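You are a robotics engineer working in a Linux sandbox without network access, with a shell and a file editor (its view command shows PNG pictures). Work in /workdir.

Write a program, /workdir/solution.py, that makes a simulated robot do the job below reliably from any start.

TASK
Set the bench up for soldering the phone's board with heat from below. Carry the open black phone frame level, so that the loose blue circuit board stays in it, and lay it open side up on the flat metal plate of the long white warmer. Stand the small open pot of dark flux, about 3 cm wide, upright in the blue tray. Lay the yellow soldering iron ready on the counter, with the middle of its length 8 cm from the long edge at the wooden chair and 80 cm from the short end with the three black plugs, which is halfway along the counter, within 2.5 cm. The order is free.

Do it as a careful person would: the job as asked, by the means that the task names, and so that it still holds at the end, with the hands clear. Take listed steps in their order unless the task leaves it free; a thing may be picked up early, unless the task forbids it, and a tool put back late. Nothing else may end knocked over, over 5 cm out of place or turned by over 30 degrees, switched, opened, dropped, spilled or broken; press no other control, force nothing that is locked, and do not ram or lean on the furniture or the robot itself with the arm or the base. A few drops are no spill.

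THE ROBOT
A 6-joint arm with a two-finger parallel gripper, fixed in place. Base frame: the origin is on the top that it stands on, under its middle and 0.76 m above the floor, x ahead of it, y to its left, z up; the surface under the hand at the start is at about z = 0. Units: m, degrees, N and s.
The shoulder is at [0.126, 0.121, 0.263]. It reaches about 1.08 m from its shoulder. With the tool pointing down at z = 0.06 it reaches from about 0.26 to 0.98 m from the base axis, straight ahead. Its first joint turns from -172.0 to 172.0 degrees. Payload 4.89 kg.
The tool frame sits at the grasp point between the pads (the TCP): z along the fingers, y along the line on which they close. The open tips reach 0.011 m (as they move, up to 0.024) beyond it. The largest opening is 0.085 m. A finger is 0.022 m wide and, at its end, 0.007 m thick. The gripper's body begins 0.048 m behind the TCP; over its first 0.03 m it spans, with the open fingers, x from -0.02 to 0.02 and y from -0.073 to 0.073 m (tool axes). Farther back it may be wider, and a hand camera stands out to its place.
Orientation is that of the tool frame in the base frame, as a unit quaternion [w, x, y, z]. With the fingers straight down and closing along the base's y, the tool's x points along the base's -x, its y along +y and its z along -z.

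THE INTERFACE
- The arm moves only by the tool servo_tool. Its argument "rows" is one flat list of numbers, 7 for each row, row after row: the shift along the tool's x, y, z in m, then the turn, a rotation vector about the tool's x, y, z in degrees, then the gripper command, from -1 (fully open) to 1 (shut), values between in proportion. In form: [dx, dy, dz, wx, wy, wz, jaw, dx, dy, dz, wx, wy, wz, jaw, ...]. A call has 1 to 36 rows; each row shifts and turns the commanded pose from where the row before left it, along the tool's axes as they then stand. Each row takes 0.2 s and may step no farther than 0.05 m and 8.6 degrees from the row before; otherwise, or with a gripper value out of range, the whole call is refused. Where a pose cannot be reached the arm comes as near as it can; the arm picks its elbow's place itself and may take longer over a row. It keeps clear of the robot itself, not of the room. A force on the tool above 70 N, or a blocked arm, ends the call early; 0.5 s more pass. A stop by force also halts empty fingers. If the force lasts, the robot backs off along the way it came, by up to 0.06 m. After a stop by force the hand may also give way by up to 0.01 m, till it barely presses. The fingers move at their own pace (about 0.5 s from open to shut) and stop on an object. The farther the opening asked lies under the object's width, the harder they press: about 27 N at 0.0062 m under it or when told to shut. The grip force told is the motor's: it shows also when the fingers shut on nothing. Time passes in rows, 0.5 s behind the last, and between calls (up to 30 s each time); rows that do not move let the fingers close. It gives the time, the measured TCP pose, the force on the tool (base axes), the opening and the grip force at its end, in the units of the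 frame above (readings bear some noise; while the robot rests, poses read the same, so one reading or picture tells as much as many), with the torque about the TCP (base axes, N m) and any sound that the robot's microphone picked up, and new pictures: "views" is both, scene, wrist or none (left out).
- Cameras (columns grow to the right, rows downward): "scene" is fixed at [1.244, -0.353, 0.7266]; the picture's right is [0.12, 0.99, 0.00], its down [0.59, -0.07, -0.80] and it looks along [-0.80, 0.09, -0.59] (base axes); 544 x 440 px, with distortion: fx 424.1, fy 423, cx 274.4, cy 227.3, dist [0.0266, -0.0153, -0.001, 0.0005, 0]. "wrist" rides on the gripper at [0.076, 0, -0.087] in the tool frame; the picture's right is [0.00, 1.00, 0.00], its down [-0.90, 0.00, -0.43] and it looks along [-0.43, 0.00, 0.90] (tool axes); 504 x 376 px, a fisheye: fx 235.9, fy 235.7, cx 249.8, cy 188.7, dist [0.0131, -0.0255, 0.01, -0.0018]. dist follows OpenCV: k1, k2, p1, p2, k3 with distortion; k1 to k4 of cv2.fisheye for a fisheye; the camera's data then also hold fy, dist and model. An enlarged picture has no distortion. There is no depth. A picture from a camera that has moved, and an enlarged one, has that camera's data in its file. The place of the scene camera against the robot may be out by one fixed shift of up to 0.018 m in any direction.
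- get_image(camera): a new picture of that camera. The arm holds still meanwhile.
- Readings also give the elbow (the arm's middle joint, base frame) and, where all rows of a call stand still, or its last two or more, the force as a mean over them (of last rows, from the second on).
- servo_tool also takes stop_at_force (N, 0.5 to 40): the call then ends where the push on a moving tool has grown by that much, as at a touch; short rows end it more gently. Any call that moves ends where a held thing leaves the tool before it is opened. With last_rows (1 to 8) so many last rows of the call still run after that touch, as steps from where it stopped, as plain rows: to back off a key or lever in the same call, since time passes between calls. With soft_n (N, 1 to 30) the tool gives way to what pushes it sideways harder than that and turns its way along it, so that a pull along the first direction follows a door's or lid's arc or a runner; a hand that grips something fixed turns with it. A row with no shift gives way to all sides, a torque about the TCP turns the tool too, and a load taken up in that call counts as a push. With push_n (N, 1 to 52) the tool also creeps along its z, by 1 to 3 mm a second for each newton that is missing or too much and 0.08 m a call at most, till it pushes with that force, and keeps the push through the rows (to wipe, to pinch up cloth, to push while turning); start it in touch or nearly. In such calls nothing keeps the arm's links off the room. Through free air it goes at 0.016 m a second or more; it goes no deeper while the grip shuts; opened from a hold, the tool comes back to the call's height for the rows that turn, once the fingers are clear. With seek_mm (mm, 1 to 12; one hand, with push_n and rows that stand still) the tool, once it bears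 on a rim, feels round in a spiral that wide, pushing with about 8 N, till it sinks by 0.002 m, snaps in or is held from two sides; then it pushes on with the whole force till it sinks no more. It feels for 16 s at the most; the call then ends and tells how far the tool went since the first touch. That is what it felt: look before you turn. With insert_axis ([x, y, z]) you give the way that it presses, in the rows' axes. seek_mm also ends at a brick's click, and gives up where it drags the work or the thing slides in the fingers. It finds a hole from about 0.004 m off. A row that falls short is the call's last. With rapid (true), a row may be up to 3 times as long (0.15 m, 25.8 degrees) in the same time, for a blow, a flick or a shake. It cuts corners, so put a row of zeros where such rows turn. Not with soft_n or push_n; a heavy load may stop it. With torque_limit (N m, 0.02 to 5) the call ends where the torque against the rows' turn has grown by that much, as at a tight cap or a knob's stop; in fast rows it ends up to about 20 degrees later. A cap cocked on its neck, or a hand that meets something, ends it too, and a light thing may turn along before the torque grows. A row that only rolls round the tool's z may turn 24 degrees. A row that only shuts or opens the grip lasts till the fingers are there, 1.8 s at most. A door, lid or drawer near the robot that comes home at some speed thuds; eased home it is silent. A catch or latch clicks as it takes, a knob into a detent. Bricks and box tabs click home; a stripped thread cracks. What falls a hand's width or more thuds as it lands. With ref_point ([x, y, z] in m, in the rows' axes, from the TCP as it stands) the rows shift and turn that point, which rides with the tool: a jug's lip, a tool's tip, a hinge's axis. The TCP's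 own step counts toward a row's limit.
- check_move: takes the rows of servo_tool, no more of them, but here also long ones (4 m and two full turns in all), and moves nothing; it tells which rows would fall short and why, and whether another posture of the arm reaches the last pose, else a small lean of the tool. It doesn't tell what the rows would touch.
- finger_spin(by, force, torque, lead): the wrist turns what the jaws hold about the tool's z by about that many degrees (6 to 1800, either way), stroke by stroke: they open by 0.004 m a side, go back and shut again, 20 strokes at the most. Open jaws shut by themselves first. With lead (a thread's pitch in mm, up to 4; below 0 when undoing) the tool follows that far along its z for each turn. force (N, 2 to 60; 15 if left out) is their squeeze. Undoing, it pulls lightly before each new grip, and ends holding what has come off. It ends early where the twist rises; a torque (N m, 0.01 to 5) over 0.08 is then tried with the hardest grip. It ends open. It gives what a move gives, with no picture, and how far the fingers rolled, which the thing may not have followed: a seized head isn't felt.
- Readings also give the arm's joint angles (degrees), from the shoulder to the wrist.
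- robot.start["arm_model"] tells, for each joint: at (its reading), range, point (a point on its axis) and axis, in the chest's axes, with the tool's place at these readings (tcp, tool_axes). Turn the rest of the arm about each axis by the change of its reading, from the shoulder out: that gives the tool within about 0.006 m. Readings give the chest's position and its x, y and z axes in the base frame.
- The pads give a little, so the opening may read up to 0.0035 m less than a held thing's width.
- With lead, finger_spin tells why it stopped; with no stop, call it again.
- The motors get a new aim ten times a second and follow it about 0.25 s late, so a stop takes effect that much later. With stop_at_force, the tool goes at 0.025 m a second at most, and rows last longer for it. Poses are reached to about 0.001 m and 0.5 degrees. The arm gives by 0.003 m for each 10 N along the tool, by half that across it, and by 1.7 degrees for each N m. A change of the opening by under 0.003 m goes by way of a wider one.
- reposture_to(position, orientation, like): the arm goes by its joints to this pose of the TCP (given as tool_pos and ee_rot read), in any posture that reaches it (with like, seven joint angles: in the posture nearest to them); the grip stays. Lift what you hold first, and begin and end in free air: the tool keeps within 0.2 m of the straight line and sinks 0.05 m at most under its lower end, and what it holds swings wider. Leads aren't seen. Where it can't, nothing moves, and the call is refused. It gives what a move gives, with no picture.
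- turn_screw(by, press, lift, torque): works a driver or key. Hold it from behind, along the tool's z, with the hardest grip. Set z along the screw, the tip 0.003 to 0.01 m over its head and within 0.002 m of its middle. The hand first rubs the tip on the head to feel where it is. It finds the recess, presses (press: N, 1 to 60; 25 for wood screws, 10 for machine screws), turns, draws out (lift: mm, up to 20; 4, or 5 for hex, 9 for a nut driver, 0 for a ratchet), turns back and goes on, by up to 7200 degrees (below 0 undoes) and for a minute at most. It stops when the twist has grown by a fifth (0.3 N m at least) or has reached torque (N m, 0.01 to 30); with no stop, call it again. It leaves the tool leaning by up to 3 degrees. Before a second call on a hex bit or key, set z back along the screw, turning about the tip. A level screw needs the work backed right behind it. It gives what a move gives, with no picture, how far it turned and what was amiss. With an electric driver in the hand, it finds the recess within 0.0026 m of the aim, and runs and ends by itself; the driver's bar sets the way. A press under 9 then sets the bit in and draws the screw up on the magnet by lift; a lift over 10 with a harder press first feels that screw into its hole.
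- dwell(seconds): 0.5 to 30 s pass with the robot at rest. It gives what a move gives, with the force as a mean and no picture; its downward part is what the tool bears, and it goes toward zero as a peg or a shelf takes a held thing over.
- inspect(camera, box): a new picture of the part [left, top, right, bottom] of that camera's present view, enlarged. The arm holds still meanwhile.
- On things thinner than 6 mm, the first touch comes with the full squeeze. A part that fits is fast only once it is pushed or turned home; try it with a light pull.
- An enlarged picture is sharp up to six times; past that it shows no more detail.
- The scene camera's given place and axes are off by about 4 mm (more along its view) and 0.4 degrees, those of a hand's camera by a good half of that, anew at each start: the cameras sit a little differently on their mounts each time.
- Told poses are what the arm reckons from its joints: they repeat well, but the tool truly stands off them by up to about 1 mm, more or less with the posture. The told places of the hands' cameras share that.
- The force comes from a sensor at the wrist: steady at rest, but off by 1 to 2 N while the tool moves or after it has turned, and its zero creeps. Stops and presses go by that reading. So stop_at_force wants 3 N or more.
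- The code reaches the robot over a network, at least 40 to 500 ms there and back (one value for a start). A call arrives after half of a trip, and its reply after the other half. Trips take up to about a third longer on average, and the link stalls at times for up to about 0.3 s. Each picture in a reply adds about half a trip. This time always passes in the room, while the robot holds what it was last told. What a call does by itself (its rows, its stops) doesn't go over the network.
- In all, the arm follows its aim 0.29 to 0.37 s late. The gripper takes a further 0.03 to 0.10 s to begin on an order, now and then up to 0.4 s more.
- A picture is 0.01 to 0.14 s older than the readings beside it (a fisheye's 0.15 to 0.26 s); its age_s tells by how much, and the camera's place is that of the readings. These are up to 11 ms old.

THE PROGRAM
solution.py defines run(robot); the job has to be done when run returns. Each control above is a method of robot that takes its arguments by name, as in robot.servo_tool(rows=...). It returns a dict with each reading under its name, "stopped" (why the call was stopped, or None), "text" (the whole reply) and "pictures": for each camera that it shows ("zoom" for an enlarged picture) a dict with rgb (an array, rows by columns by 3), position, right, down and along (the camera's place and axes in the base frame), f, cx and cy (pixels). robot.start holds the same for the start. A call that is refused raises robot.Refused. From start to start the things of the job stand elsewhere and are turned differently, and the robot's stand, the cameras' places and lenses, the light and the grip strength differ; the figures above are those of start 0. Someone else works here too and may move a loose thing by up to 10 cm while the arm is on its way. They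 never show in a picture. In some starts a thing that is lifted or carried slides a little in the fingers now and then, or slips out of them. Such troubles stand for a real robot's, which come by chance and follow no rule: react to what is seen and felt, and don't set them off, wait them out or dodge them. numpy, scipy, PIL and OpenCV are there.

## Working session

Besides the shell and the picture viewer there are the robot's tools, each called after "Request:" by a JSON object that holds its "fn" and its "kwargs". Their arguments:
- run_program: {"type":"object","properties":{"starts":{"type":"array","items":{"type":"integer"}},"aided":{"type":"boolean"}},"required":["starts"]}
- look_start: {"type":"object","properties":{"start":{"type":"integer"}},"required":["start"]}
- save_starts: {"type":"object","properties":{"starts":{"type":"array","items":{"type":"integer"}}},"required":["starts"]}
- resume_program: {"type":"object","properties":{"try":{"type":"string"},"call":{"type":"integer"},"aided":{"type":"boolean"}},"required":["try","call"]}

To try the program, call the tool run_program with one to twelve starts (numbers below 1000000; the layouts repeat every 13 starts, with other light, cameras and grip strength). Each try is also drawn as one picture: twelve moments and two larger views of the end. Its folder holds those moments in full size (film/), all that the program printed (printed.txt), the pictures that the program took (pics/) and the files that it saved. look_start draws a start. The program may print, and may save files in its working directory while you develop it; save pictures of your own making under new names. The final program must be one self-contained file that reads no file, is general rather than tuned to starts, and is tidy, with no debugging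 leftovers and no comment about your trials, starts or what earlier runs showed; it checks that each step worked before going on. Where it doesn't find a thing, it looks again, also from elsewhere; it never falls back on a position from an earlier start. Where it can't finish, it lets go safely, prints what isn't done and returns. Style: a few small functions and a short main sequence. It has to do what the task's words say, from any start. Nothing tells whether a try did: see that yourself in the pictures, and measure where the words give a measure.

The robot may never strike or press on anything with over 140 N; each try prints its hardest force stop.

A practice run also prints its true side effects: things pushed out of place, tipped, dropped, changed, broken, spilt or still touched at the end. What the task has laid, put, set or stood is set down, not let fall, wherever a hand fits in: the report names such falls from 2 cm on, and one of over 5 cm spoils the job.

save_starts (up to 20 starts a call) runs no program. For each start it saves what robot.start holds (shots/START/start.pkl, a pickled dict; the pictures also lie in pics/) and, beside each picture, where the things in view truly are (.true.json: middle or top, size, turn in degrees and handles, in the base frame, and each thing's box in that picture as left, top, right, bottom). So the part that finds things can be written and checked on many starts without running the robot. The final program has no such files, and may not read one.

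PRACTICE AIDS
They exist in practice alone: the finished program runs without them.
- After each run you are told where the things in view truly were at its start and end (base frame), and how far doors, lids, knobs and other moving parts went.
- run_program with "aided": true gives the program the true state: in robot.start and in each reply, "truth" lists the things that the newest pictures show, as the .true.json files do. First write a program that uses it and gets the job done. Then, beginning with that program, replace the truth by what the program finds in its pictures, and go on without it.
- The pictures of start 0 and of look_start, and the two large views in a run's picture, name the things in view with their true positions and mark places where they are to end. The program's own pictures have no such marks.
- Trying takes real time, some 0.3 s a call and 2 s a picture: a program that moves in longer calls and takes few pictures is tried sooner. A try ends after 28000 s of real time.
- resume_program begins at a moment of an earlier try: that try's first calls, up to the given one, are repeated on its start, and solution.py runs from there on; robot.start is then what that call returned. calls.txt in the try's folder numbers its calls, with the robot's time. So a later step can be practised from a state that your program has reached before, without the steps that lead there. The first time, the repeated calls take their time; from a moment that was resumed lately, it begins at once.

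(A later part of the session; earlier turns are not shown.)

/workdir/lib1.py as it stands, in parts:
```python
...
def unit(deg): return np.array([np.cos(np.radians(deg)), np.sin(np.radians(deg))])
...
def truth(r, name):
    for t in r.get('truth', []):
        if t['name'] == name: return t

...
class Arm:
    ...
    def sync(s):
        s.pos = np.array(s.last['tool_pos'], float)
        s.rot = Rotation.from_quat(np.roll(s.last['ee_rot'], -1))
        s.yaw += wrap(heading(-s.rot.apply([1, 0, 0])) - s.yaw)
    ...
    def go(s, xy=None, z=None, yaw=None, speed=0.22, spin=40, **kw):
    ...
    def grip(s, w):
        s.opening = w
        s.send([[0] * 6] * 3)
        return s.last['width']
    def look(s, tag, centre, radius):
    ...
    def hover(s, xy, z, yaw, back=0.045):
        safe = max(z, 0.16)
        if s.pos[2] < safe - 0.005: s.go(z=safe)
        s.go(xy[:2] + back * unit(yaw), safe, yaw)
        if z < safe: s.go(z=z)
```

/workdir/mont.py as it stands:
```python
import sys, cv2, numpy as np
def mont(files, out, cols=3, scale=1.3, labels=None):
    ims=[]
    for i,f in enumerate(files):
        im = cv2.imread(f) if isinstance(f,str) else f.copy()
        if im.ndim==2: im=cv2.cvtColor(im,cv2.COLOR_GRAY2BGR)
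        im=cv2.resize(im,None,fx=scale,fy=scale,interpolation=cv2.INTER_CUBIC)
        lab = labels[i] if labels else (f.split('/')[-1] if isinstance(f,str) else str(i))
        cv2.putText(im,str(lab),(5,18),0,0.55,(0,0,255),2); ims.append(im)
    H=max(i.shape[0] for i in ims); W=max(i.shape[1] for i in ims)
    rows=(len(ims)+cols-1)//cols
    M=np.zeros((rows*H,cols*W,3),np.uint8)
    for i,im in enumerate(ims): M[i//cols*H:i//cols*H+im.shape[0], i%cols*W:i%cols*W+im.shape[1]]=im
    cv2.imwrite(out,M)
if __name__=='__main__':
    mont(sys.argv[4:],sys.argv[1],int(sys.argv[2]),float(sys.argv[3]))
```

View /workdir/tmp/a.png

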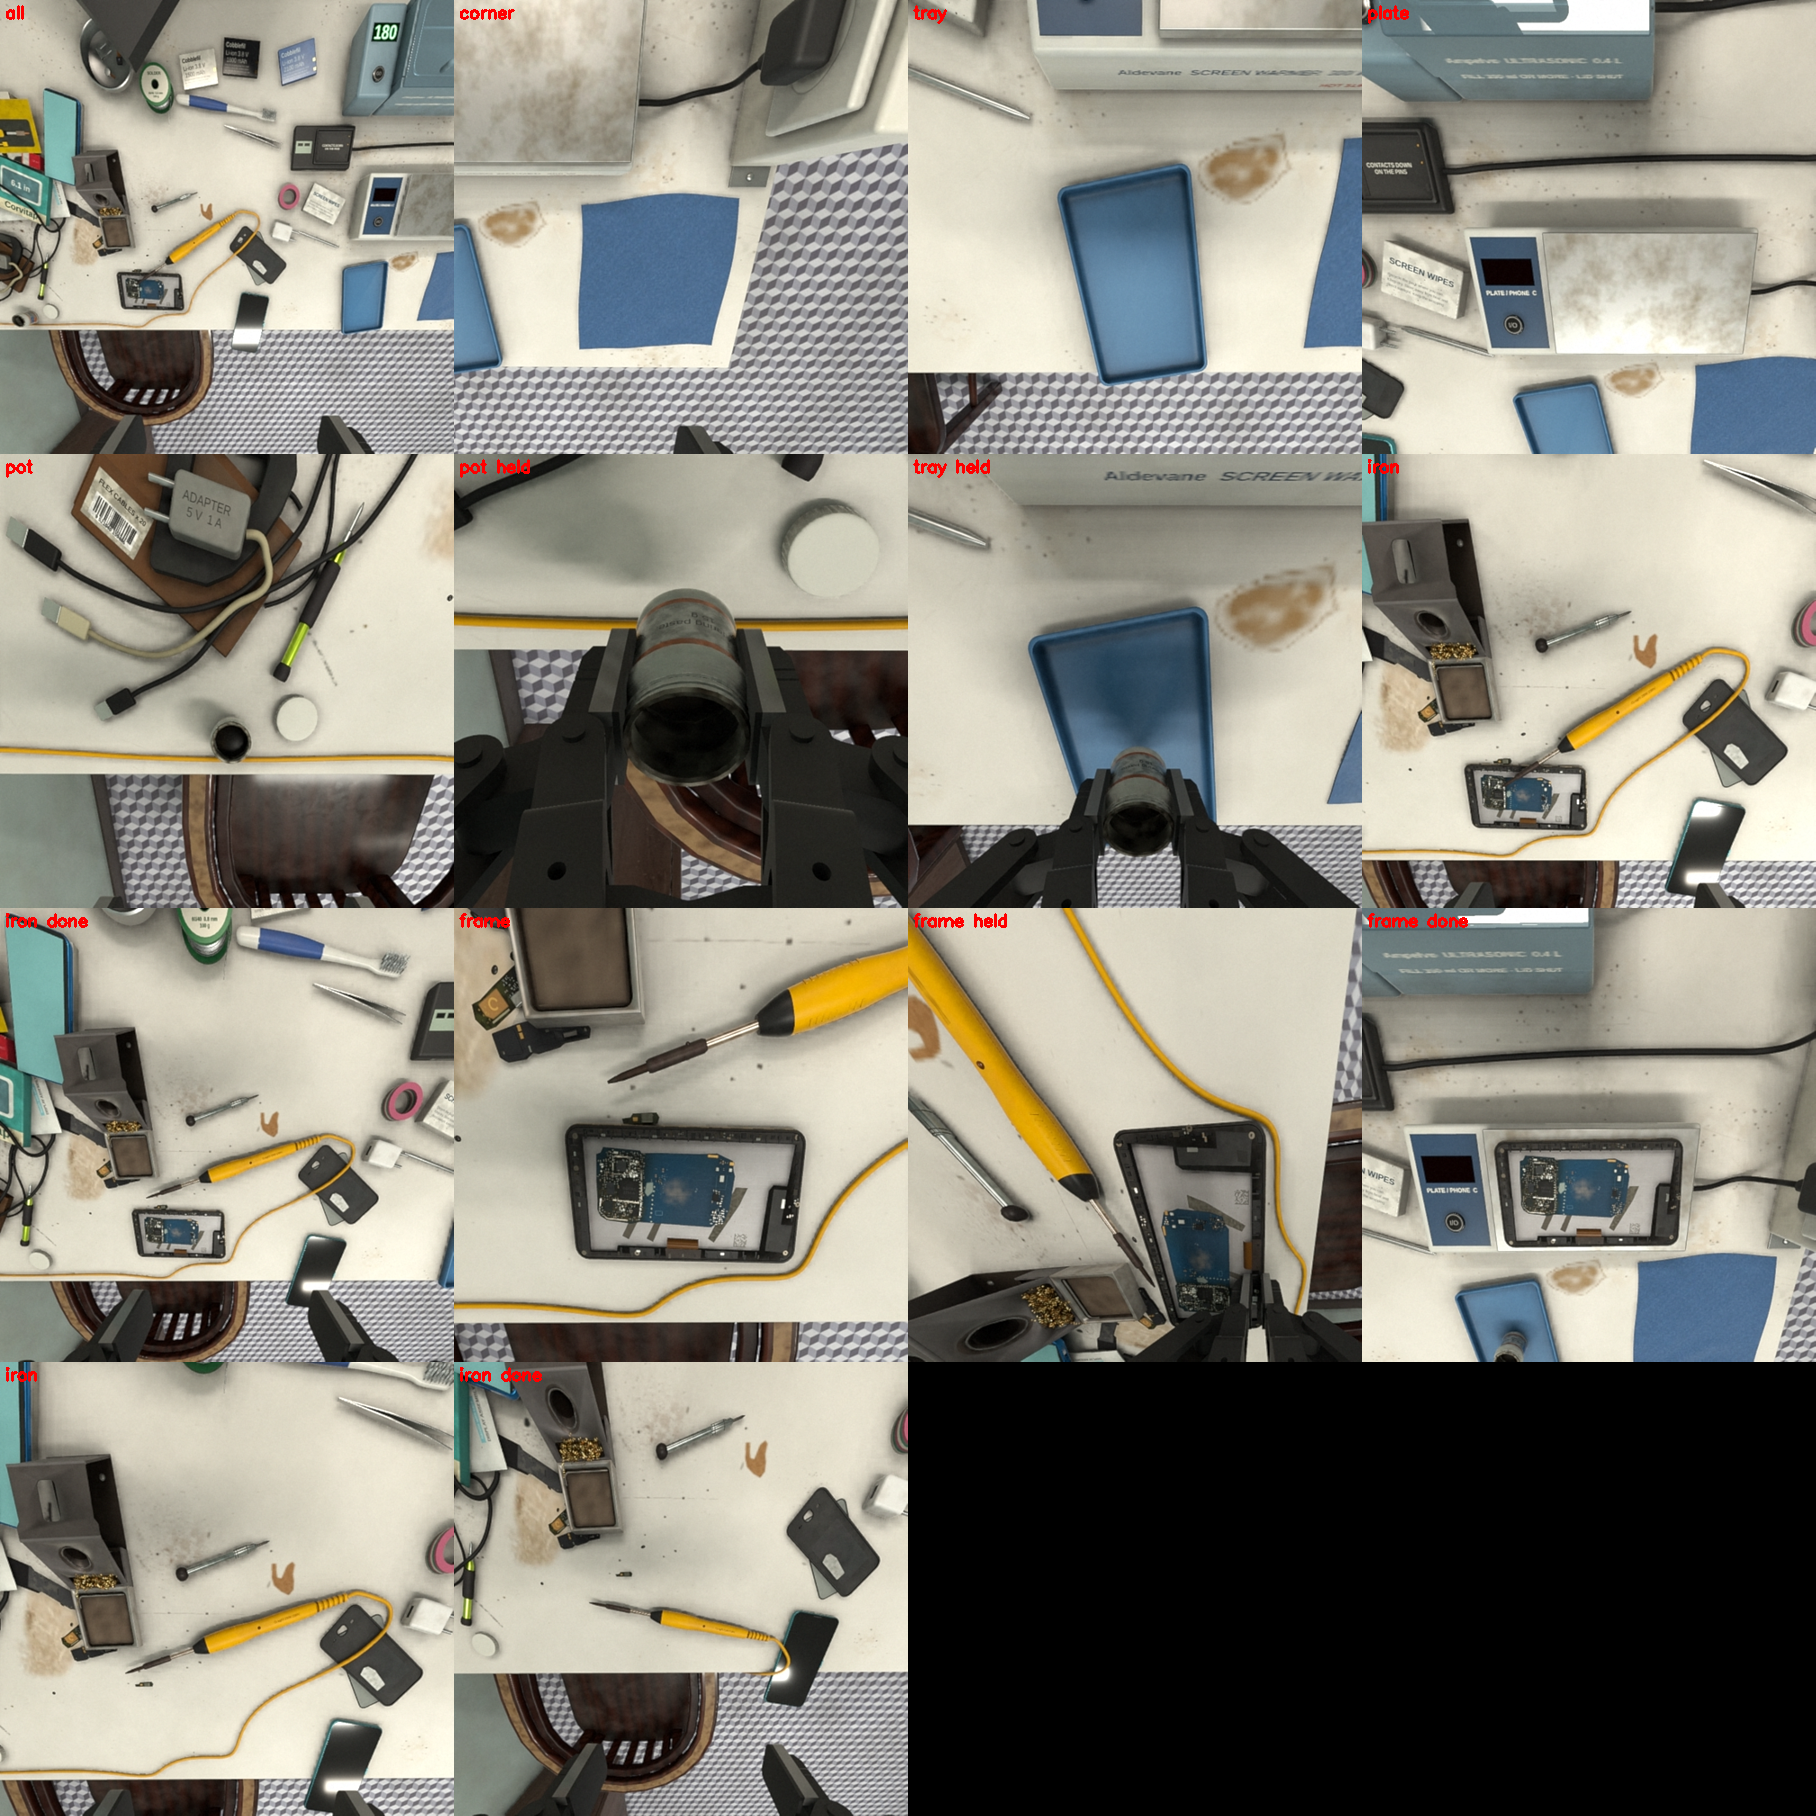

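```bash
cd /workdir; tail -22 runs/009_start0/calls.txt | tr '\n' ';'; cat > cordexp.py <<'EOF'

def run(robot):
    a = Arm(robot); a.opening = 0.0
    a.yaw = -118; a.sync()
    goal = np.array([0.417, -0.46]); U, V = unit(45), unit(135)
    def to(u, v, h, z, speed=0.06):
        a.go(goal + u * U + (v - 0.08) * V + 0.02 * unit(45 + h), z, h - 135, speed=speed, spin=20)
        robot.inspect(camera='scene', box=[60, 150, 380, 370])
    for w in PATH: to(*w)
    a.go(z=0.02, speed=0.02, stop_at_force=3); a.grip(0.045); a.go(z=0.2)
    a.opening = 0.085
    a.hover(goal, 0.36, -45); r = a.look('iron done', np.r_[goal, 0.01], 0.27)
    for n in ('yellow soldering iron', 'teal phone', 'black back cover', 'glass screen guard', 'tiny port board'):
        print(n, truth(r, n) and (truth(r, n)['centre'], truth(r, n)['yaw']))
EOF
(cat lib1.py; echo "PATH = [(0.11, 0.15, 15, 0.06), (0.11, 0.10, 15, 0.06), (0, 0.08, 15, 0.05)]"; cat cordexp.py) > solution.py
```

```text
87 123.5 s get_image;88 123.9 s inspect;89 126.6 s servo_tool;90 128.1 s servo_tool;91 128.3 s get_image;92 128.6 s inspect;93 129.7 s servo_tool;94 131.6 s servo_tool;95 133.2 s servo_tool;96 134.8 s servo_tool;97 135.1 s get_image;98 135.4 s inspect;99 138.5 s servo_tool;100 141.5 s servo_tool;101 143.1 s servo_tool;102 144.7 s servo_tool;103 145.9 s servo_tool;104 148.8 s servo_tool;105 149.1 s get_image;106 149.5 s inspect;107 155.3 s dwell;108 155.6 s get_image;
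```

Request:
{"fn": "resume_program", "kwargs": {"try": "009_start0", "call": 96, "aided": true}}

```text
start 0: the program crashed; ended at 135 s after 0 calls; force stops 0; side effects: iron is still touched; picture: runs/010_start0/film.png
truly, at the start (base frame, m): phone frame middle [0.368, -0.488, 0.003], turned 43.0 degrees; warming plate top [0.683, 0.064, 0.066], turned 45.0 degrees; small flux pot middle [0.192, -0.75, 0.024], turned -86.0 degrees; blue parts tray top [0.745, -0.135, 0.003], turned 145.0 degrees; yellow soldering iron middle [0.365, -0.366, 0.011], turned -104.0 degrees; repair counter top [0.304, -0.488, 0.0], turned 45.0 degrees; warmer key middle [0.612, -0.043, 0.056], slid to -0.0 (shut 0.0, open 0.002); white wipes box middle [0.516, -0.089, 0.009], turned 23.0 degrees; steel pry rod middle [0.564, -0.132, 0.003], turned 27.0 degrees; white wall charger middle [0.5, -0.179, 0.011], turned 30.0 degrees; striped tape roll middle [0.455, -0.132, 0.009], turned 45.0 degrees; bath start key middle [0.427, 0.058, 0.072], slid to -0.0 (shut 0.0, open 0.002); battery charger middle [0.439, -0.036, 0.012], turned 45.0 degrees; bath lid middle [0.488, 0.149, 0.103], turned to -0.0 degrees (shut 0.0, open 100.0); screen warmer middle [0.66, 0.04, 0.033], turned 45.0 degrees; black back cover middle [0.493, -0.251, 0.003], turned 7.0 degrees
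truly, at the end (base frame, m): phone frame middle [0.684, 0.063, 0.069], turned 45.0 degrees; warming plate top [0.683, 0.064, 0.066], turned 45.0 degrees; small flux pot middle [0.745, -0.135, 0.028], turned -82.0 degrees; blue parts tray top [0.745, -0.135, 0.003], turned 145.0 degrees; yellow soldering iron middle [0.352, -0.353, 0.042], turned -118.0 degrees; repair counter top [0.304, -0.488, 0.0], turned 45.0 degrees; silver precision screwdriver middle [0.29, -0.304, 0.005], turned 63.0 degrees; tiny port board middle [0.313, -0.474, 0.001], turned 45.0 degrees; burnt brown sponge middle [0.24, -0.439, 0.01]; black back cover middle [0.493, -0.251, 0.003], turned 7.0 degrees; glass screen guard middle [0.497, -0.256, 0.001], turned -16.0 degrees; brass wool middle [0.21, -0.409, 0.025], turned 47.0 degrees; metal shield plate middle [0.512, -0.264, 0.005], turned 7.0 degrees; grey iron stand middle [0.198, -0.401, 0.039], turned 47.0 degrees; black speaker module middle [0.245, -0.483, 0.002], turned 58.0 degrees; white wall charger middle [0.5, -0.179, 0.011], turned 30.0 degrees
truly, parts that move: warmer key slides from 0 (shut) to 2 (open) mm: -0 at the start, -0 to -0 on the way, -0 at the end; bath start key slides from 0 (shut) to 2 (open) mm: -0 at the start, -0 to -0 on the way, -0 at the end; bath lid turns from 0 (shut) to 100 (open) degrees: -0 at the start, -0 to -0 on the way, -0 at the end; tweezer leg turns from 0 (shut) to 3 (open) degrees: -0 at the start, -0 to -0 on the way, -0 at the end
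Traceback (most recent call last):
  File "solution.py", line 77, in run
    a = Arm(robot); a.opening = 0.0
  File "solution.py", line 26, in __init__
    s.cam = robot.start['pictures']['wrist']
            ~~~~~~~~~~~~~~~~~~~~~~~^^^^^^^^^
KeyError: 'wrist'
```

```bash
cd /workdir; d=$(ls -d runs/* | tail -1); python3 mont.py tmp/a.png 2 1.1 $(ls $d/pics/*zoom.png | tail -4)
```

```text
ls: cannot access 'runs/010_start0/pics/*zoom.png': No such file or directory
Traceback (most recent call last):
  File "/workdir/mont.py", line 16, in <module>
    mont(sys.argv[4:],sys.argv[1],int(sys.argv[2]),float(sys.argv[3]))
    ~~~~^^^^^^^^^^^^^^^^^^^^^^^^^^^^^^^^^^^^^^^^^^^^^^^^^^^^^^^^^^^^^^
  File "/workdir/mont.py", line 10, in mont
    H=max(i.shape[0] for i in ims); W=max(i.shape[1] for i in ims)
ValueError: max() iterable argument is empty
```

View /workdir/tmp/a.png

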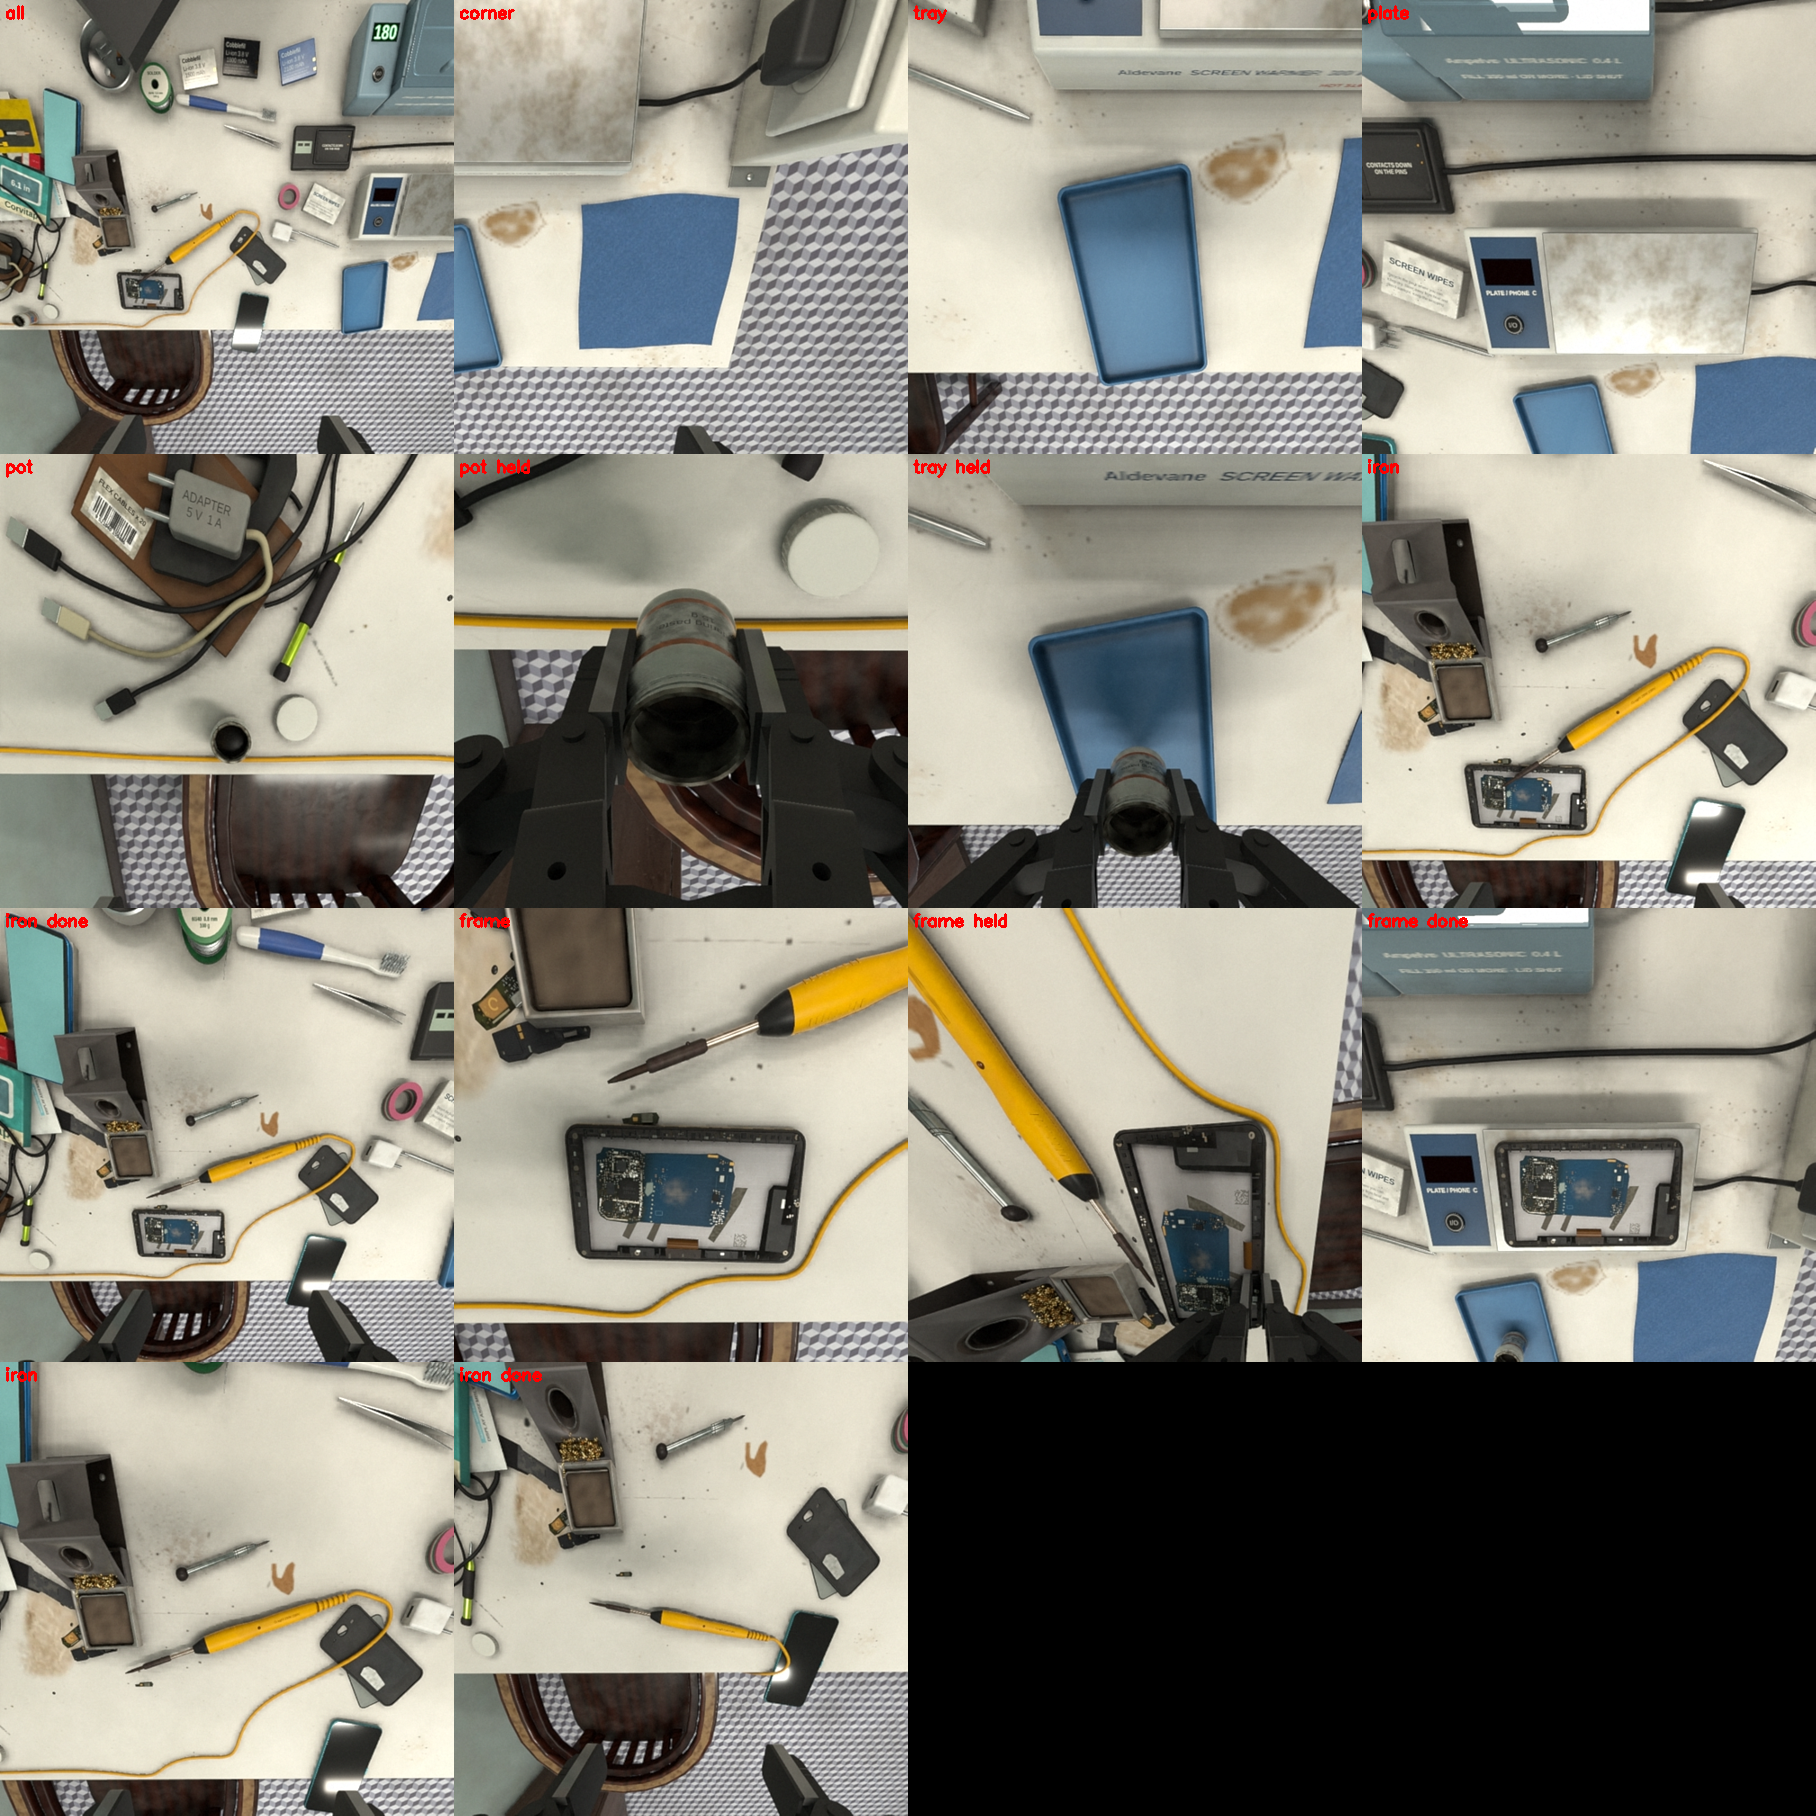

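```bash
cd /workdir; sed -i "/s.cam = robot.start/d" lib1.py; rm tmp/a.png; (cat lib1.py; echo "PATH = [(0.11, 0.15, 15, 0.06), (0.11, 0.10, 15, 0.06), (0, 0.08, 15, 0.05)]"; cat cordexp.py) > solution.py
```

```text
(no output)
```

Request:
{"fn": "resume_program", "kwargs": {"try": "009_start0", "call": 96, "aided": true}}

```text
start 0: the program ran to its end; ended at 154 s after 13 calls; force stops 0; side effects: none; picture: runs/011_start0/film.png
truly, at the start (base frame, m): phone frame middle [0.368, -0.488, 0.003], turned 43.0 degrees; warming plate top [0.683, 0.064, 0.066], turned 45.0 degrees; small flux pot middle [0.192, -0.75, 0.024], turned -86.0 degrees; blue parts tray top [0.745, -0.135, 0.003], turned 145.0 degrees; yellow soldering iron middle [0.365, -0.366, 0.011], turned -104.0 degrees; repair counter top [0.304, -0.488, 0.0], turned 45.0 degrees; warmer key middle [0.612, -0.043, 0.056], slid to -0.0 (shut 0.0, open 0.002); white wipes box middle [0.516, -0.089, 0.009], turned 23.0 degrees; steel pry rod middle [0.564, -0.132, 0.003], turned 27.0 degrees; white wall charger middle [0.5, -0.179, 0.011], turned 30.0 degrees; striped tape roll middle [0.455, -0.132, 0.009], turned 45.0 degrees; bath start key middle [0.427, 0.058, 0.072], slid to -0.0 (shut 0.0, open 0.002); battery charger middle [0.439, -0.036, 0.012], turned 45.0 degrees; bath lid middle [0.488, 0.149, 0.103], turned to -0.0 degrees (shut 0.0, open 100.0); screen warmer middle [0.66, 0.04, 0.033], turned 45.0 degrees; black back cover middle [0.493, -0.251, 0.003], turned 7.0 degrees
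truly, at the end (base frame, m): phone frame middle [0.684, 0.063, 0.069], turned 45.0 degrees; warming plate top [0.683, 0.064, 0.066], turned 45.0 degrees; small flux pot middle [0.745, -0.135, 0.028], turned -82.0 degrees; blue parts tray top [0.745, -0.135, 0.003], turned 145.0 degrees; yellow soldering iron middle [0.418, -0.46, 0.014], turned -121.0 degrees; repair counter top [0.304, -0.488, 0.0], turned 45.0 degrees; tiny port board middle [0.313, -0.474, 0.001], turned 45.0 degrees; teal phone middle [0.593, -0.373, 0.004], turned 35.0 degrees; burnt brown sponge middle [0.24, -0.439, 0.01]; black speaker module middle [0.245, -0.483, 0.002], turned 58.0 degrees; brass wool middle [0.21, -0.409, 0.025], turned 47.0 degrees; metal shield plate middle [0.512, -0.264, 0.005], turned 7.0 degrees; green charging board middle [0.22, -0.484, 0.001], turned 77.0 degrees; silver precision screwdriver middle [0.29, -0.304, 0.005], turned 63.0 degrees; glass screen guard middle [0.497, -0.256, 0.001], turned -16.0 degrees; grey iron stand middle [0.198, -0.401, 0.039], turned 47.0 degrees
truly, parts that move: warmer key slides from 0 (shut) to 2 (open) mm: -0 at the start, -0 to -0 on the way, -0 at the end; bath start key slides from 0 (shut) to 2 (open) mm: -0 at the start, -0 to -0 on the way, -0 at the end; bath lid turns from 0 (shut) to 100 (open) degrees: -0 at the start, -0 to -0 on the way, -0 at the end; tweezer leg turns from 0 (shut) to 3 (open) degrees: -0 at the start, -0 to -0 on the way, -0 at the end; phone side key slides from 0 (shut) to 1 (open) mm: -0 at the start, -0 to -0 on the way, -0 at the end
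   stop: stopped in row 8: the force on the tool changed by as much as was asked; the commanded pos [0.4276, -0.443, 0.0292]
yellow soldering iron ([0.418, -0.46, 0.014], -121.0)
teal phone ([0.593, -0.373, 0.004], 35.0)
black back cover None
glass screen guard ([0.497, -0.256, 0.001], -16.0)
tiny port board ([0.313, -0.474, 0.001], 45.0)
```

```bash
cd /workdir; d=$(ls -d runs/* | tail -1); python3 mont.py tmp/a.png 4 0.9 $(ls $d/pics/*zoom.png | tail -4)
```

```text
(no output)
```

View /workdir/tmp/a.png

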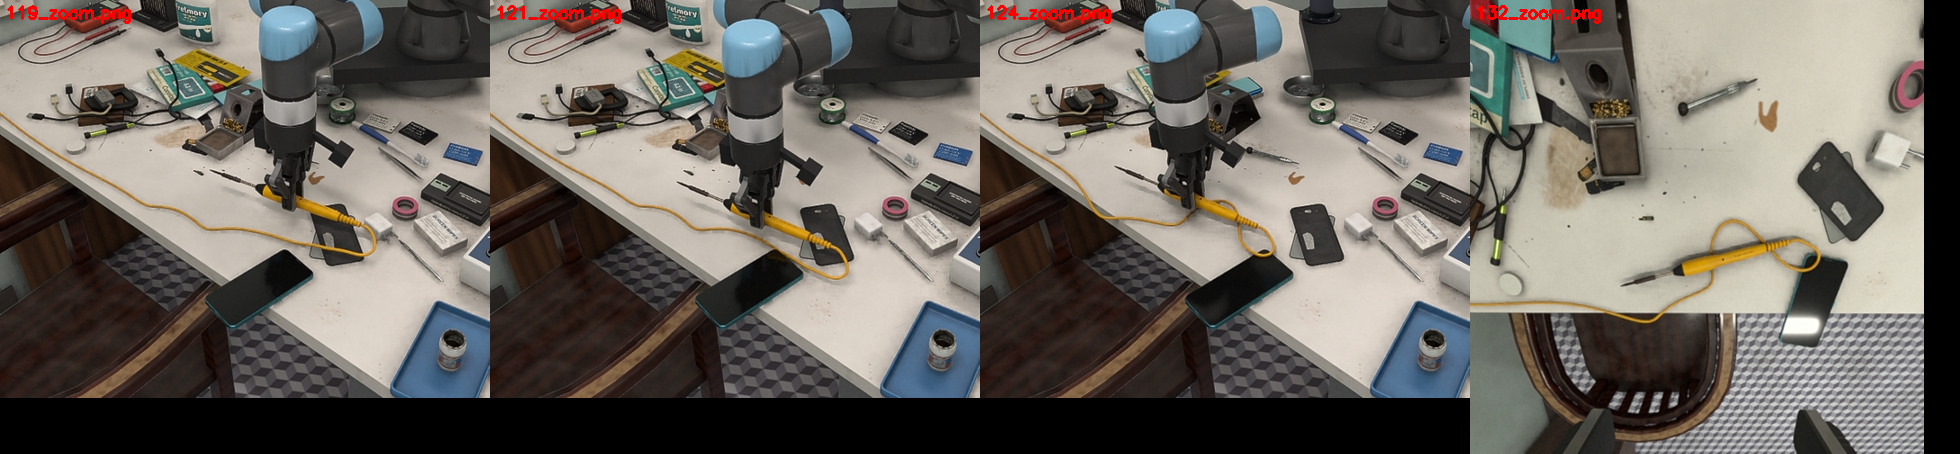

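```bash
cd /workdir; (cat lib1.py; echo "PATH = [(0.06, 0.16, 30, 0.06), (0.06, 0.11, 30, 0.06), (0, 0.08, 28, 0.045)]"; cat cordexp.py) > solution.py
```

```text
(no output)
```

Request:
{"fn": "resume_program", "kwargs": {"try": "009_start0", "call": 96, "aided": true}}

```text
start 0: the program ran to its end; ended at 152 s after 13 calls; force stops 0; side effects: none; picture: runs/012_start0/film.png
truly, at the start (base frame, m): phone frame middle [0.368, -0.488, 0.003], turned 43.0 degrees; warming plate top [0.683, 0.064, 0.066], turned 45.0 degrees; small flux pot middle [0.192, -0.75, 0.024], turned -86.0 degrees; blue parts tray top [0.745, -0.135, 0.003], turned 145.0 degrees; yellow soldering iron middle [0.365, -0.366, 0.011], turned -104.0 degrees; repair counter top [0.304, -0.488, 0.0], turned 45.0 degrees; warmer key middle [0.612, -0.043, 0.056], slid to -0.0 (shut 0.0, open 0.002); white wipes box middle [0.516, -0.089, 0.009], turned 23.0 degrees; steel pry rod middle [0.564, -0.132, 0.003], turned 27.0 degrees; white wall charger middle [0.5, -0.179, 0.011], turned 30.0 degrees; striped tape roll middle [0.455, -0.132, 0.009], turned 45.0 degrees; bath start key middle [0.427, 0.058, 0.072], slid to -0.0 (shut 0.0, open 0.002); battery charger middle [0.439, -0.036, 0.012], turned 45.0 degrees; bath lid middle [0.488, 0.149, 0.103], turned to -0.0 degrees (shut 0.0, open 100.0); screen warmer middle [0.66, 0.04, 0.033], turned 45.0 degrees; black back cover middle [0.493, -0.251, 0.003], turned 7.0 degrees
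truly, at the end (base frame, m): phone frame middle [0.684, 0.063, 0.069], turned 45.0 degrees; warming plate top [0.683, 0.064, 0.066], turned 45.0 degrees; small flux pot middle [0.745, -0.135, 0.028], turned -82.0 degrees; blue parts tray top [0.745, -0.135, 0.003], turned 145.0 degrees; yellow soldering iron middle [0.418, -0.46, 0.011], turned -110.0 degrees; repair counter top [0.304, -0.488, 0.0], turned 45.0 degrees; tiny port board middle [0.313, -0.474, 0.001], turned 45.0 degrees; burnt flux crumb middle [0.311, -0.431, 0.001], turned 60.0 degrees; teal phone middle [0.593, -0.373, 0.004], turned 35.0 degrees; burnt brown sponge middle [0.24, -0.439, 0.01]; black speaker module middle [0.245, -0.483, 0.002], turned 58.0 degrees; brass wool middle [0.21, -0.409, 0.025], turned 47.0 degrees; metal shield plate middle [0.512, -0.264, 0.005], turned 7.0 degrees; green charging board middle [0.22, -0.484, 0.001], turned 77.0 degrees; silver precision screwdriver middle [0.29, -0.304, 0.005], turned 63.0 degrees; glass screen guard middle [0.497, -0.256, 0.001], turned -16.0 degrees
truly, parts that move: warmer key slides from 0 (shut) to 2 (open) mm: -0 at the start, -0 to -0 on the way, -0 at the end; bath start key slides from 0 (shut) to 2 (open) mm: -0 at the start, -0 to -0 on the way, -0 at the end; bath lid turns from 0 (shut) to 100 (open) degrees: -0 at the start, -0 to -0 on the way, -0 at the end; tweezer leg turns from 0 (shut) to 3 (open) degrees: -0 at the start, -0 to -0 on the way, -0 at the end; phone side key slides from 0 (shut) to 1 (open) mm: -0 at the start, -0 to -0 on the way, -0 at the end
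   stop: stopped in row 7: the force on the tool changed by as much as was asked; the commanded pos [0.4239, -0.4417, 0.0255]
yellow soldering iron ([0.418, -0.46, 0.011], -110.0)
teal phone ([0.593, -0.373, 0.004], 35.0)
black back cover None
glass screen guard ([0.497, -0.256, 0.001], -16.0)
tiny port board None
```

```bash
cd /workdir; (cat lib1.py; echo "PATH = [(0.03, 0.18, 25, 0.16), (0.03, 0.09, 25, 0.16), (0, 0.08, 25, 0.045)]"; cat cordexp.py) > solution.py
```

```text
(no output)
```

Request:
{"fn": "resume_program", "kwargs": {"try": "009_start0", "call": 96, "aided": true}}

```text
start 0: the program ran to its end; ended at 154 s after 13 calls; force stops 0; side effects: none; picture: runs/013_start0/film.png
truly, at the start (base frame, m): phone frame middle [0.368, -0.488, 0.003], turned 43.0 degrees; warming plate top [0.683, 0.064, 0.066], turned 45.0 degrees; small flux pot middle [0.192, -0.75, 0.024], turned -86.0 degrees; blue parts tray top [0.745, -0.135, 0.003], turned 145.0 degrees; yellow soldering iron middle [0.365, -0.366, 0.011], turned -104.0 degrees; repair counter top [0.304, -0.488, 0.0], turned 45.0 degrees; warmer key middle [0.612, -0.043, 0.056], slid to -0.0 (shut 0.0, open 0.002); white wipes box middle [0.516, -0.089, 0.009], turned 23.0 degrees; steel pry rod middle [0.564, -0.132, 0.003], turned 27.0 degrees; white wall charger middle [0.5, -0.179, 0.011], turned 30.0 degrees; striped tape roll middle [0.455, -0.132, 0.009], turned 45.0 degrees; bath start key middle [0.427, 0.058, 0.072], slid to -0.0 (shut 0.0, open 0.002); battery charger middle [0.439, -0.036, 0.012], turned 45.0 degrees; bath lid middle [0.488, 0.149, 0.103], turned to -0.0 degrees (shut 0.0, open 100.0); screen warmer middle [0.66, 0.04, 0.033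], turned 45.0 degrees; black back cover middle [0.493, -0.251, 0.003], turned 7.0 degrees
truly, at the end (base frame, m): phone frame middle [0.684, 0.063, 0.069], turned 45.0 degrees; warming plate top [0.683, 0.064, 0.066], turned 45.0 degrees; small flux pot middle [0.745, -0.135, 0.028], turned -82.0 degrees; blue parts tray top [0.745, -0.135, 0.003], turned 145.0 degrees; yellow soldering iron middle [0.419, -0.46, 0.012], turned -108.0 degrees; repair counter top [0.304, -0.488, 0.0], turned 45.0 degrees; tiny port board middle [0.313, -0.474, 0.001], turned 45.0 degrees; teal phone middle [0.593, -0.373, 0.004], turned 35.0 degrees; burnt brown sponge middle [0.24, -0.439, 0.01]; black speaker module middle [0.245, -0.483, 0.002], turned 58.0 degrees; brass wool middle [0.21, -0.409, 0.025], turned 47.0 degrees; green charging board middle [0.22, -0.484, 0.001], turned 77.0 degrees; metal shield plate middle [0.512, -0.264, 0.005], turned 7.0 degrees; silver precision screwdriver middle [0.29, -0.304, 0.005], turned 63.0 degrees; grey iron stand middle [0.198, -0.401, 0.039], turned 47.0 degrees; glass screen guard middle [0.497, -0.256, 0.001], turned -16.0 degrees
truly, parts that move: warmer key slides from 0 (shut) to 2 (open) mm: -0 at the start, -0 to -0 on the way, -0 at the end; bath start key slides from 0 (shut) to 2 (open) mm: -0 at the start, -0 to -0 on the way, -0 at the end; bath lid turns from 0 (shut) to 100 (open) degrees: -0 at the start, -0 to -0 on the way, -0 at the end; tweezer leg turns from 0 (shut) to 3 (open) degrees: -0 at the start, -0 to -0 on the way, -0 at the end; phone side key slides from 0 (shut) to 1 (open) mm: -0 at the start, -0 to -0 on the way, -0 at the end
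   stop: stopped in row 7: the force on the tool changed by as much as was asked; the commanded pos [0.4238, -0.4419, 0.0281]
yellow soldering iron ([0.419, -0.46, 0.012], -108.0)
teal phone ([0.593, -0.373, 0.004], 35.0)
black back cover None
glass screen guard ([0.497, -0.256, 0.001], -16.0)
tiny port board None
```

```bash
cd /workdir; (cat lib1.py; echo "PATH = [(0.11, 0.16, 25, 0.06), (0.10, 0.12, 28, 0.06), (0, 0.08, 28, 0.04)]"; cat cordexp.py) > solution.py
```

```text
(no output)
```

Request:
{"fn": "resume_program", "kwargs": {"try": "009_start0", "call": 96, "aided": true}}

```text
start 0: the program ran to its end; ended at 153 s after 13 calls; force stops 0; side effects: none; picture: runs/014_start0/film.png
truly, at the start (base frame, m): phone frame middle [0.368, -0.488, 0.003], turned 43.0 degrees; warming plate top [0.683, 0.064, 0.066], turned 45.0 degrees; small flux pot middle [0.192, -0.75, 0.024], turned -86.0 degrees; blue parts tray top [0.745, -0.135, 0.003], turned 145.0 degrees; yellow soldering iron middle [0.365, -0.366, 0.011], turned -104.0 degrees; repair counter top [0.304, -0.488, 0.0], turned 45.0 degrees; warmer key middle [0.612, -0.043, 0.056], slid to -0.0 (shut 0.0, open 0.002); white wipes box middle [0.516, -0.089, 0.009], turned 23.0 degrees; steel pry rod middle [0.564, -0.132, 0.003], turned 27.0 degrees; white wall charger middle [0.5, -0.179, 0.011], turned 30.0 degrees; striped tape roll middle [0.455, -0.132, 0.009], turned 45.0 degrees; bath start key middle [0.427, 0.058, 0.072], slid to -0.0 (shut 0.0, open 0.002); battery charger middle [0.439, -0.036, 0.012], turned 45.0 degrees; bath lid middle [0.488, 0.149, 0.103], turned to -0.0 degrees (shut 0.0, open 100.0); screen warmer middle [0.66, 0.04, 0.033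], turned 45.0 degrees; black back cover middle [0.493, -0.251, 0.003], turned 7.0 degrees
truly, at the end (base frame, m): phone frame middle [0.684, 0.063, 0.069], turned 45.0 degrees; warming plate top [0.683, 0.064, 0.066], turned 45.0 degrees; small flux pot middle [0.745, -0.135, 0.028], turned -82.0 degrees; blue parts tray top [0.745, -0.135, 0.003], turned 145.0 degrees; yellow soldering iron middle [0.415, -0.458, 0.013], turned -107.0 degrees; repair counter top [0.304, -0.488, 0.0], turned 45.0 degrees; tiny port board middle [0.313, -0.474, 0.001], turned 45.0 degrees; teal phone middle [0.593, -0.373, 0.004], turned 35.0 degrees; burnt brown sponge middle [0.24, -0.439, 0.01]; black speaker module middle [0.245, -0.483, 0.002], turned 58.0 degrees; brass wool middle [0.21, -0.409, 0.025], turned 47.0 degrees; green charging board middle [0.22, -0.484, 0.001], turned 77.0 degrees; metal shield plate middle [0.512, -0.264, 0.005], turned 6.0 degrees; silver precision screwdriver middle [0.29, -0.304, 0.005], turned 63.0 degrees; grey iron stand middle [0.198, -0.401, 0.039], turned 47.0 degrees; glass screen guard middle [0.497, -0.256, 0.001], turned -16.0 degrees
truly, parts that move: warmer key slides from 0 (shut) to 2 (open) mm: -0 at the start, -0 to -0 on the way, -0 at the end; bath start key slides from 0 (shut) to 2 (open) mm: -0 at the start, -0 to -0 on the way, -0 at the end; bath lid turns from 0 (shut) to 100 (open) degrees: -0 at the start, -0 to -0 on the way, -0 at the end; tweezer leg turns from 0 (shut) to 3 (open) degrees: -0 at the start, -0 to -0 on the way, -0 at the end; phone side key slides from 0 (shut) to 1 (open) mm: -0 at the start, -0 to -0 on the way, -0 at the end
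   stop: stopped in row 5: the force on the tool changed by as much as was asked; the commanded pos [0.4237, -0.4409, 0.0286]
yellow soldering iron ([0.415, -0.458, 0.013], -107.0)
teal phone ([0.593, -0.373, 0.004], 35.0)
black back cover None
glass screen guard ([0.497, -0.256, 0.001], -16.0)
tiny port board None
```

```bash
cd /workdir; python3 mont.py tmp/a.png 4 0.8 $(for d in $(ls -d runs/* | tail -3); do ls $d/pics/*zoom.png | tail -4; done)
```

```text
(no output)
```

View /workdir/tmp/a.png

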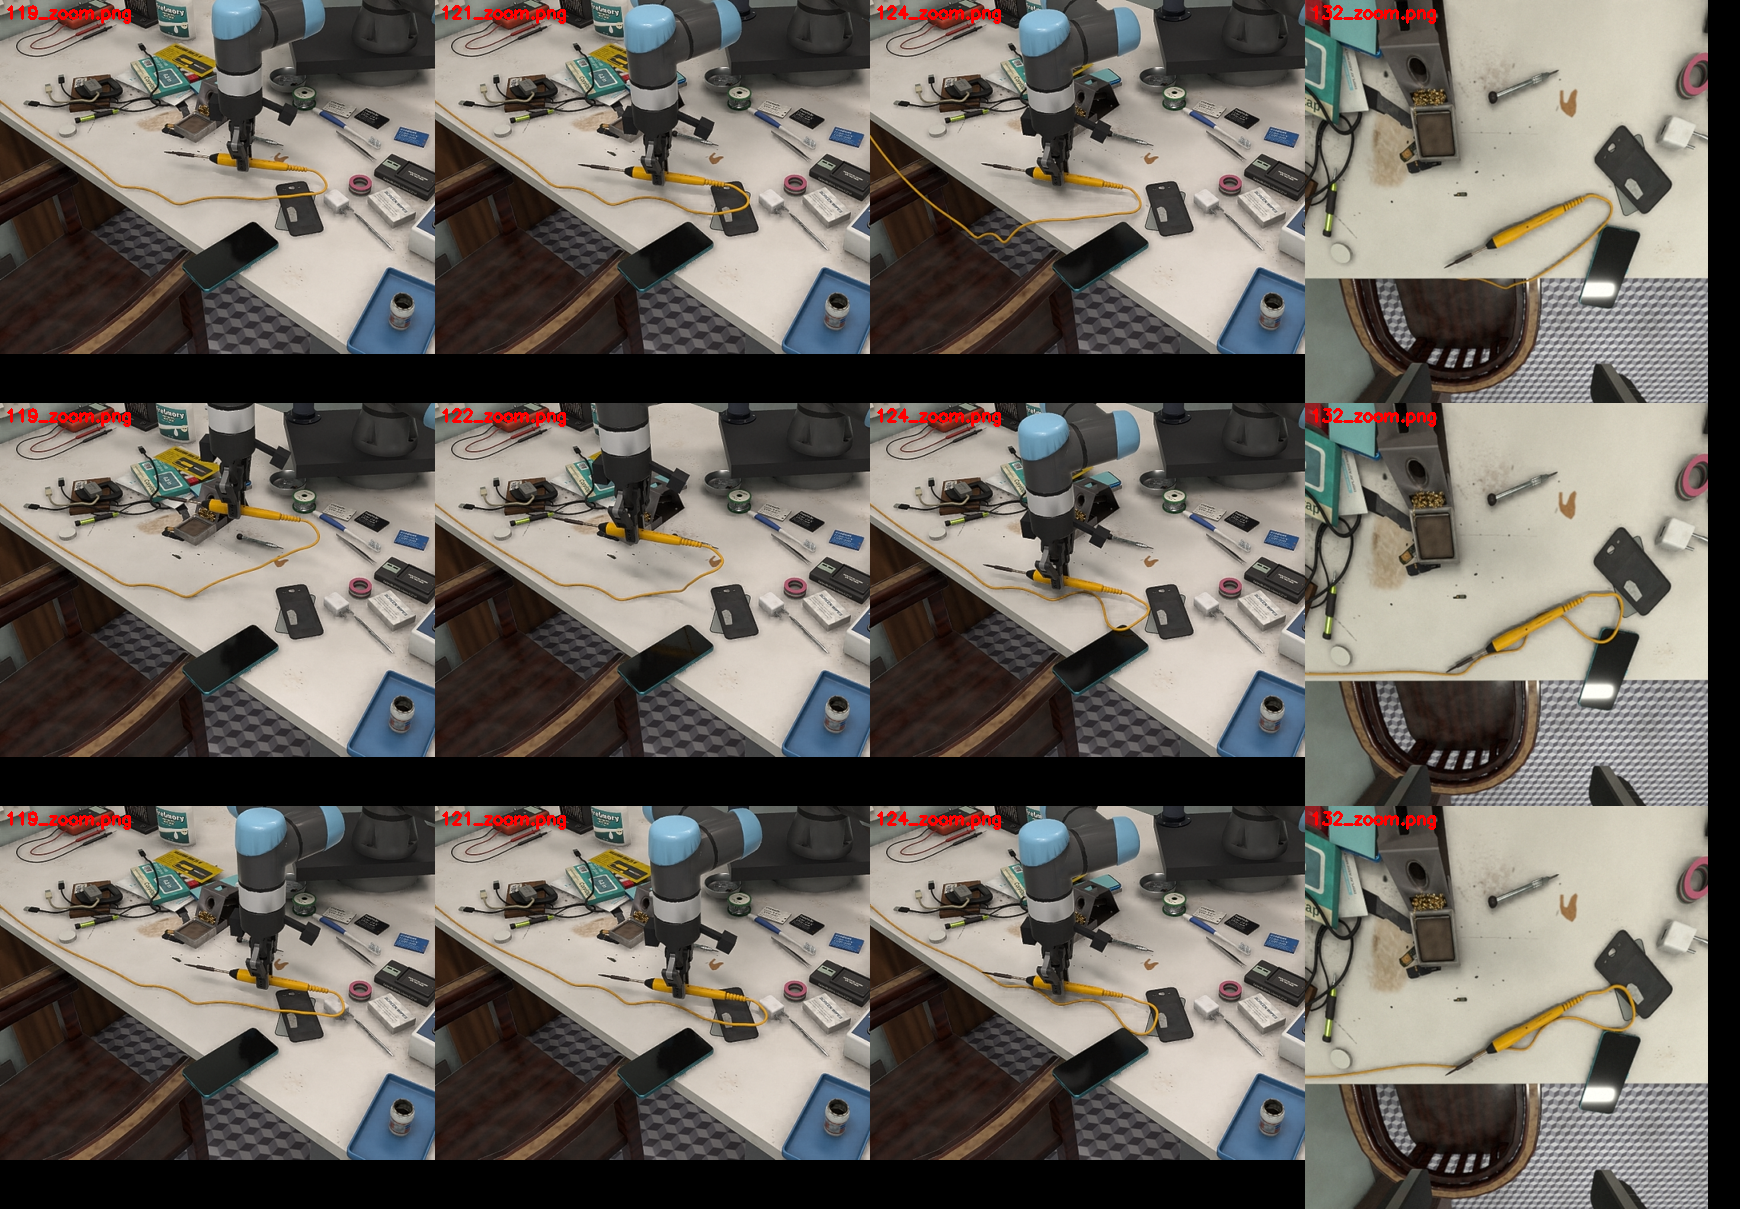

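```bash
cd /workdir; sed -i 's/        robot.inspect(camera=.scene., box=\[60, 150, 380, 370\])/        if (u, v, h, z) in PATH[-3:]: robot.inspect(camera="scene", box=[60, 150, 380, 370])/' cordexp.py; (cat lib1.py; echo "PATH = [(0.11, 0.16, 25, 0.06), (0.10, 0.12, 28, 0.06), (0.06, 0.135, 28, 0.045), (0.03, 0.125, 28, 0.028), (0, 0.08, 28, 0.028)]"; cat cordexp.py) > solution.py
```

```text
(no output)
```

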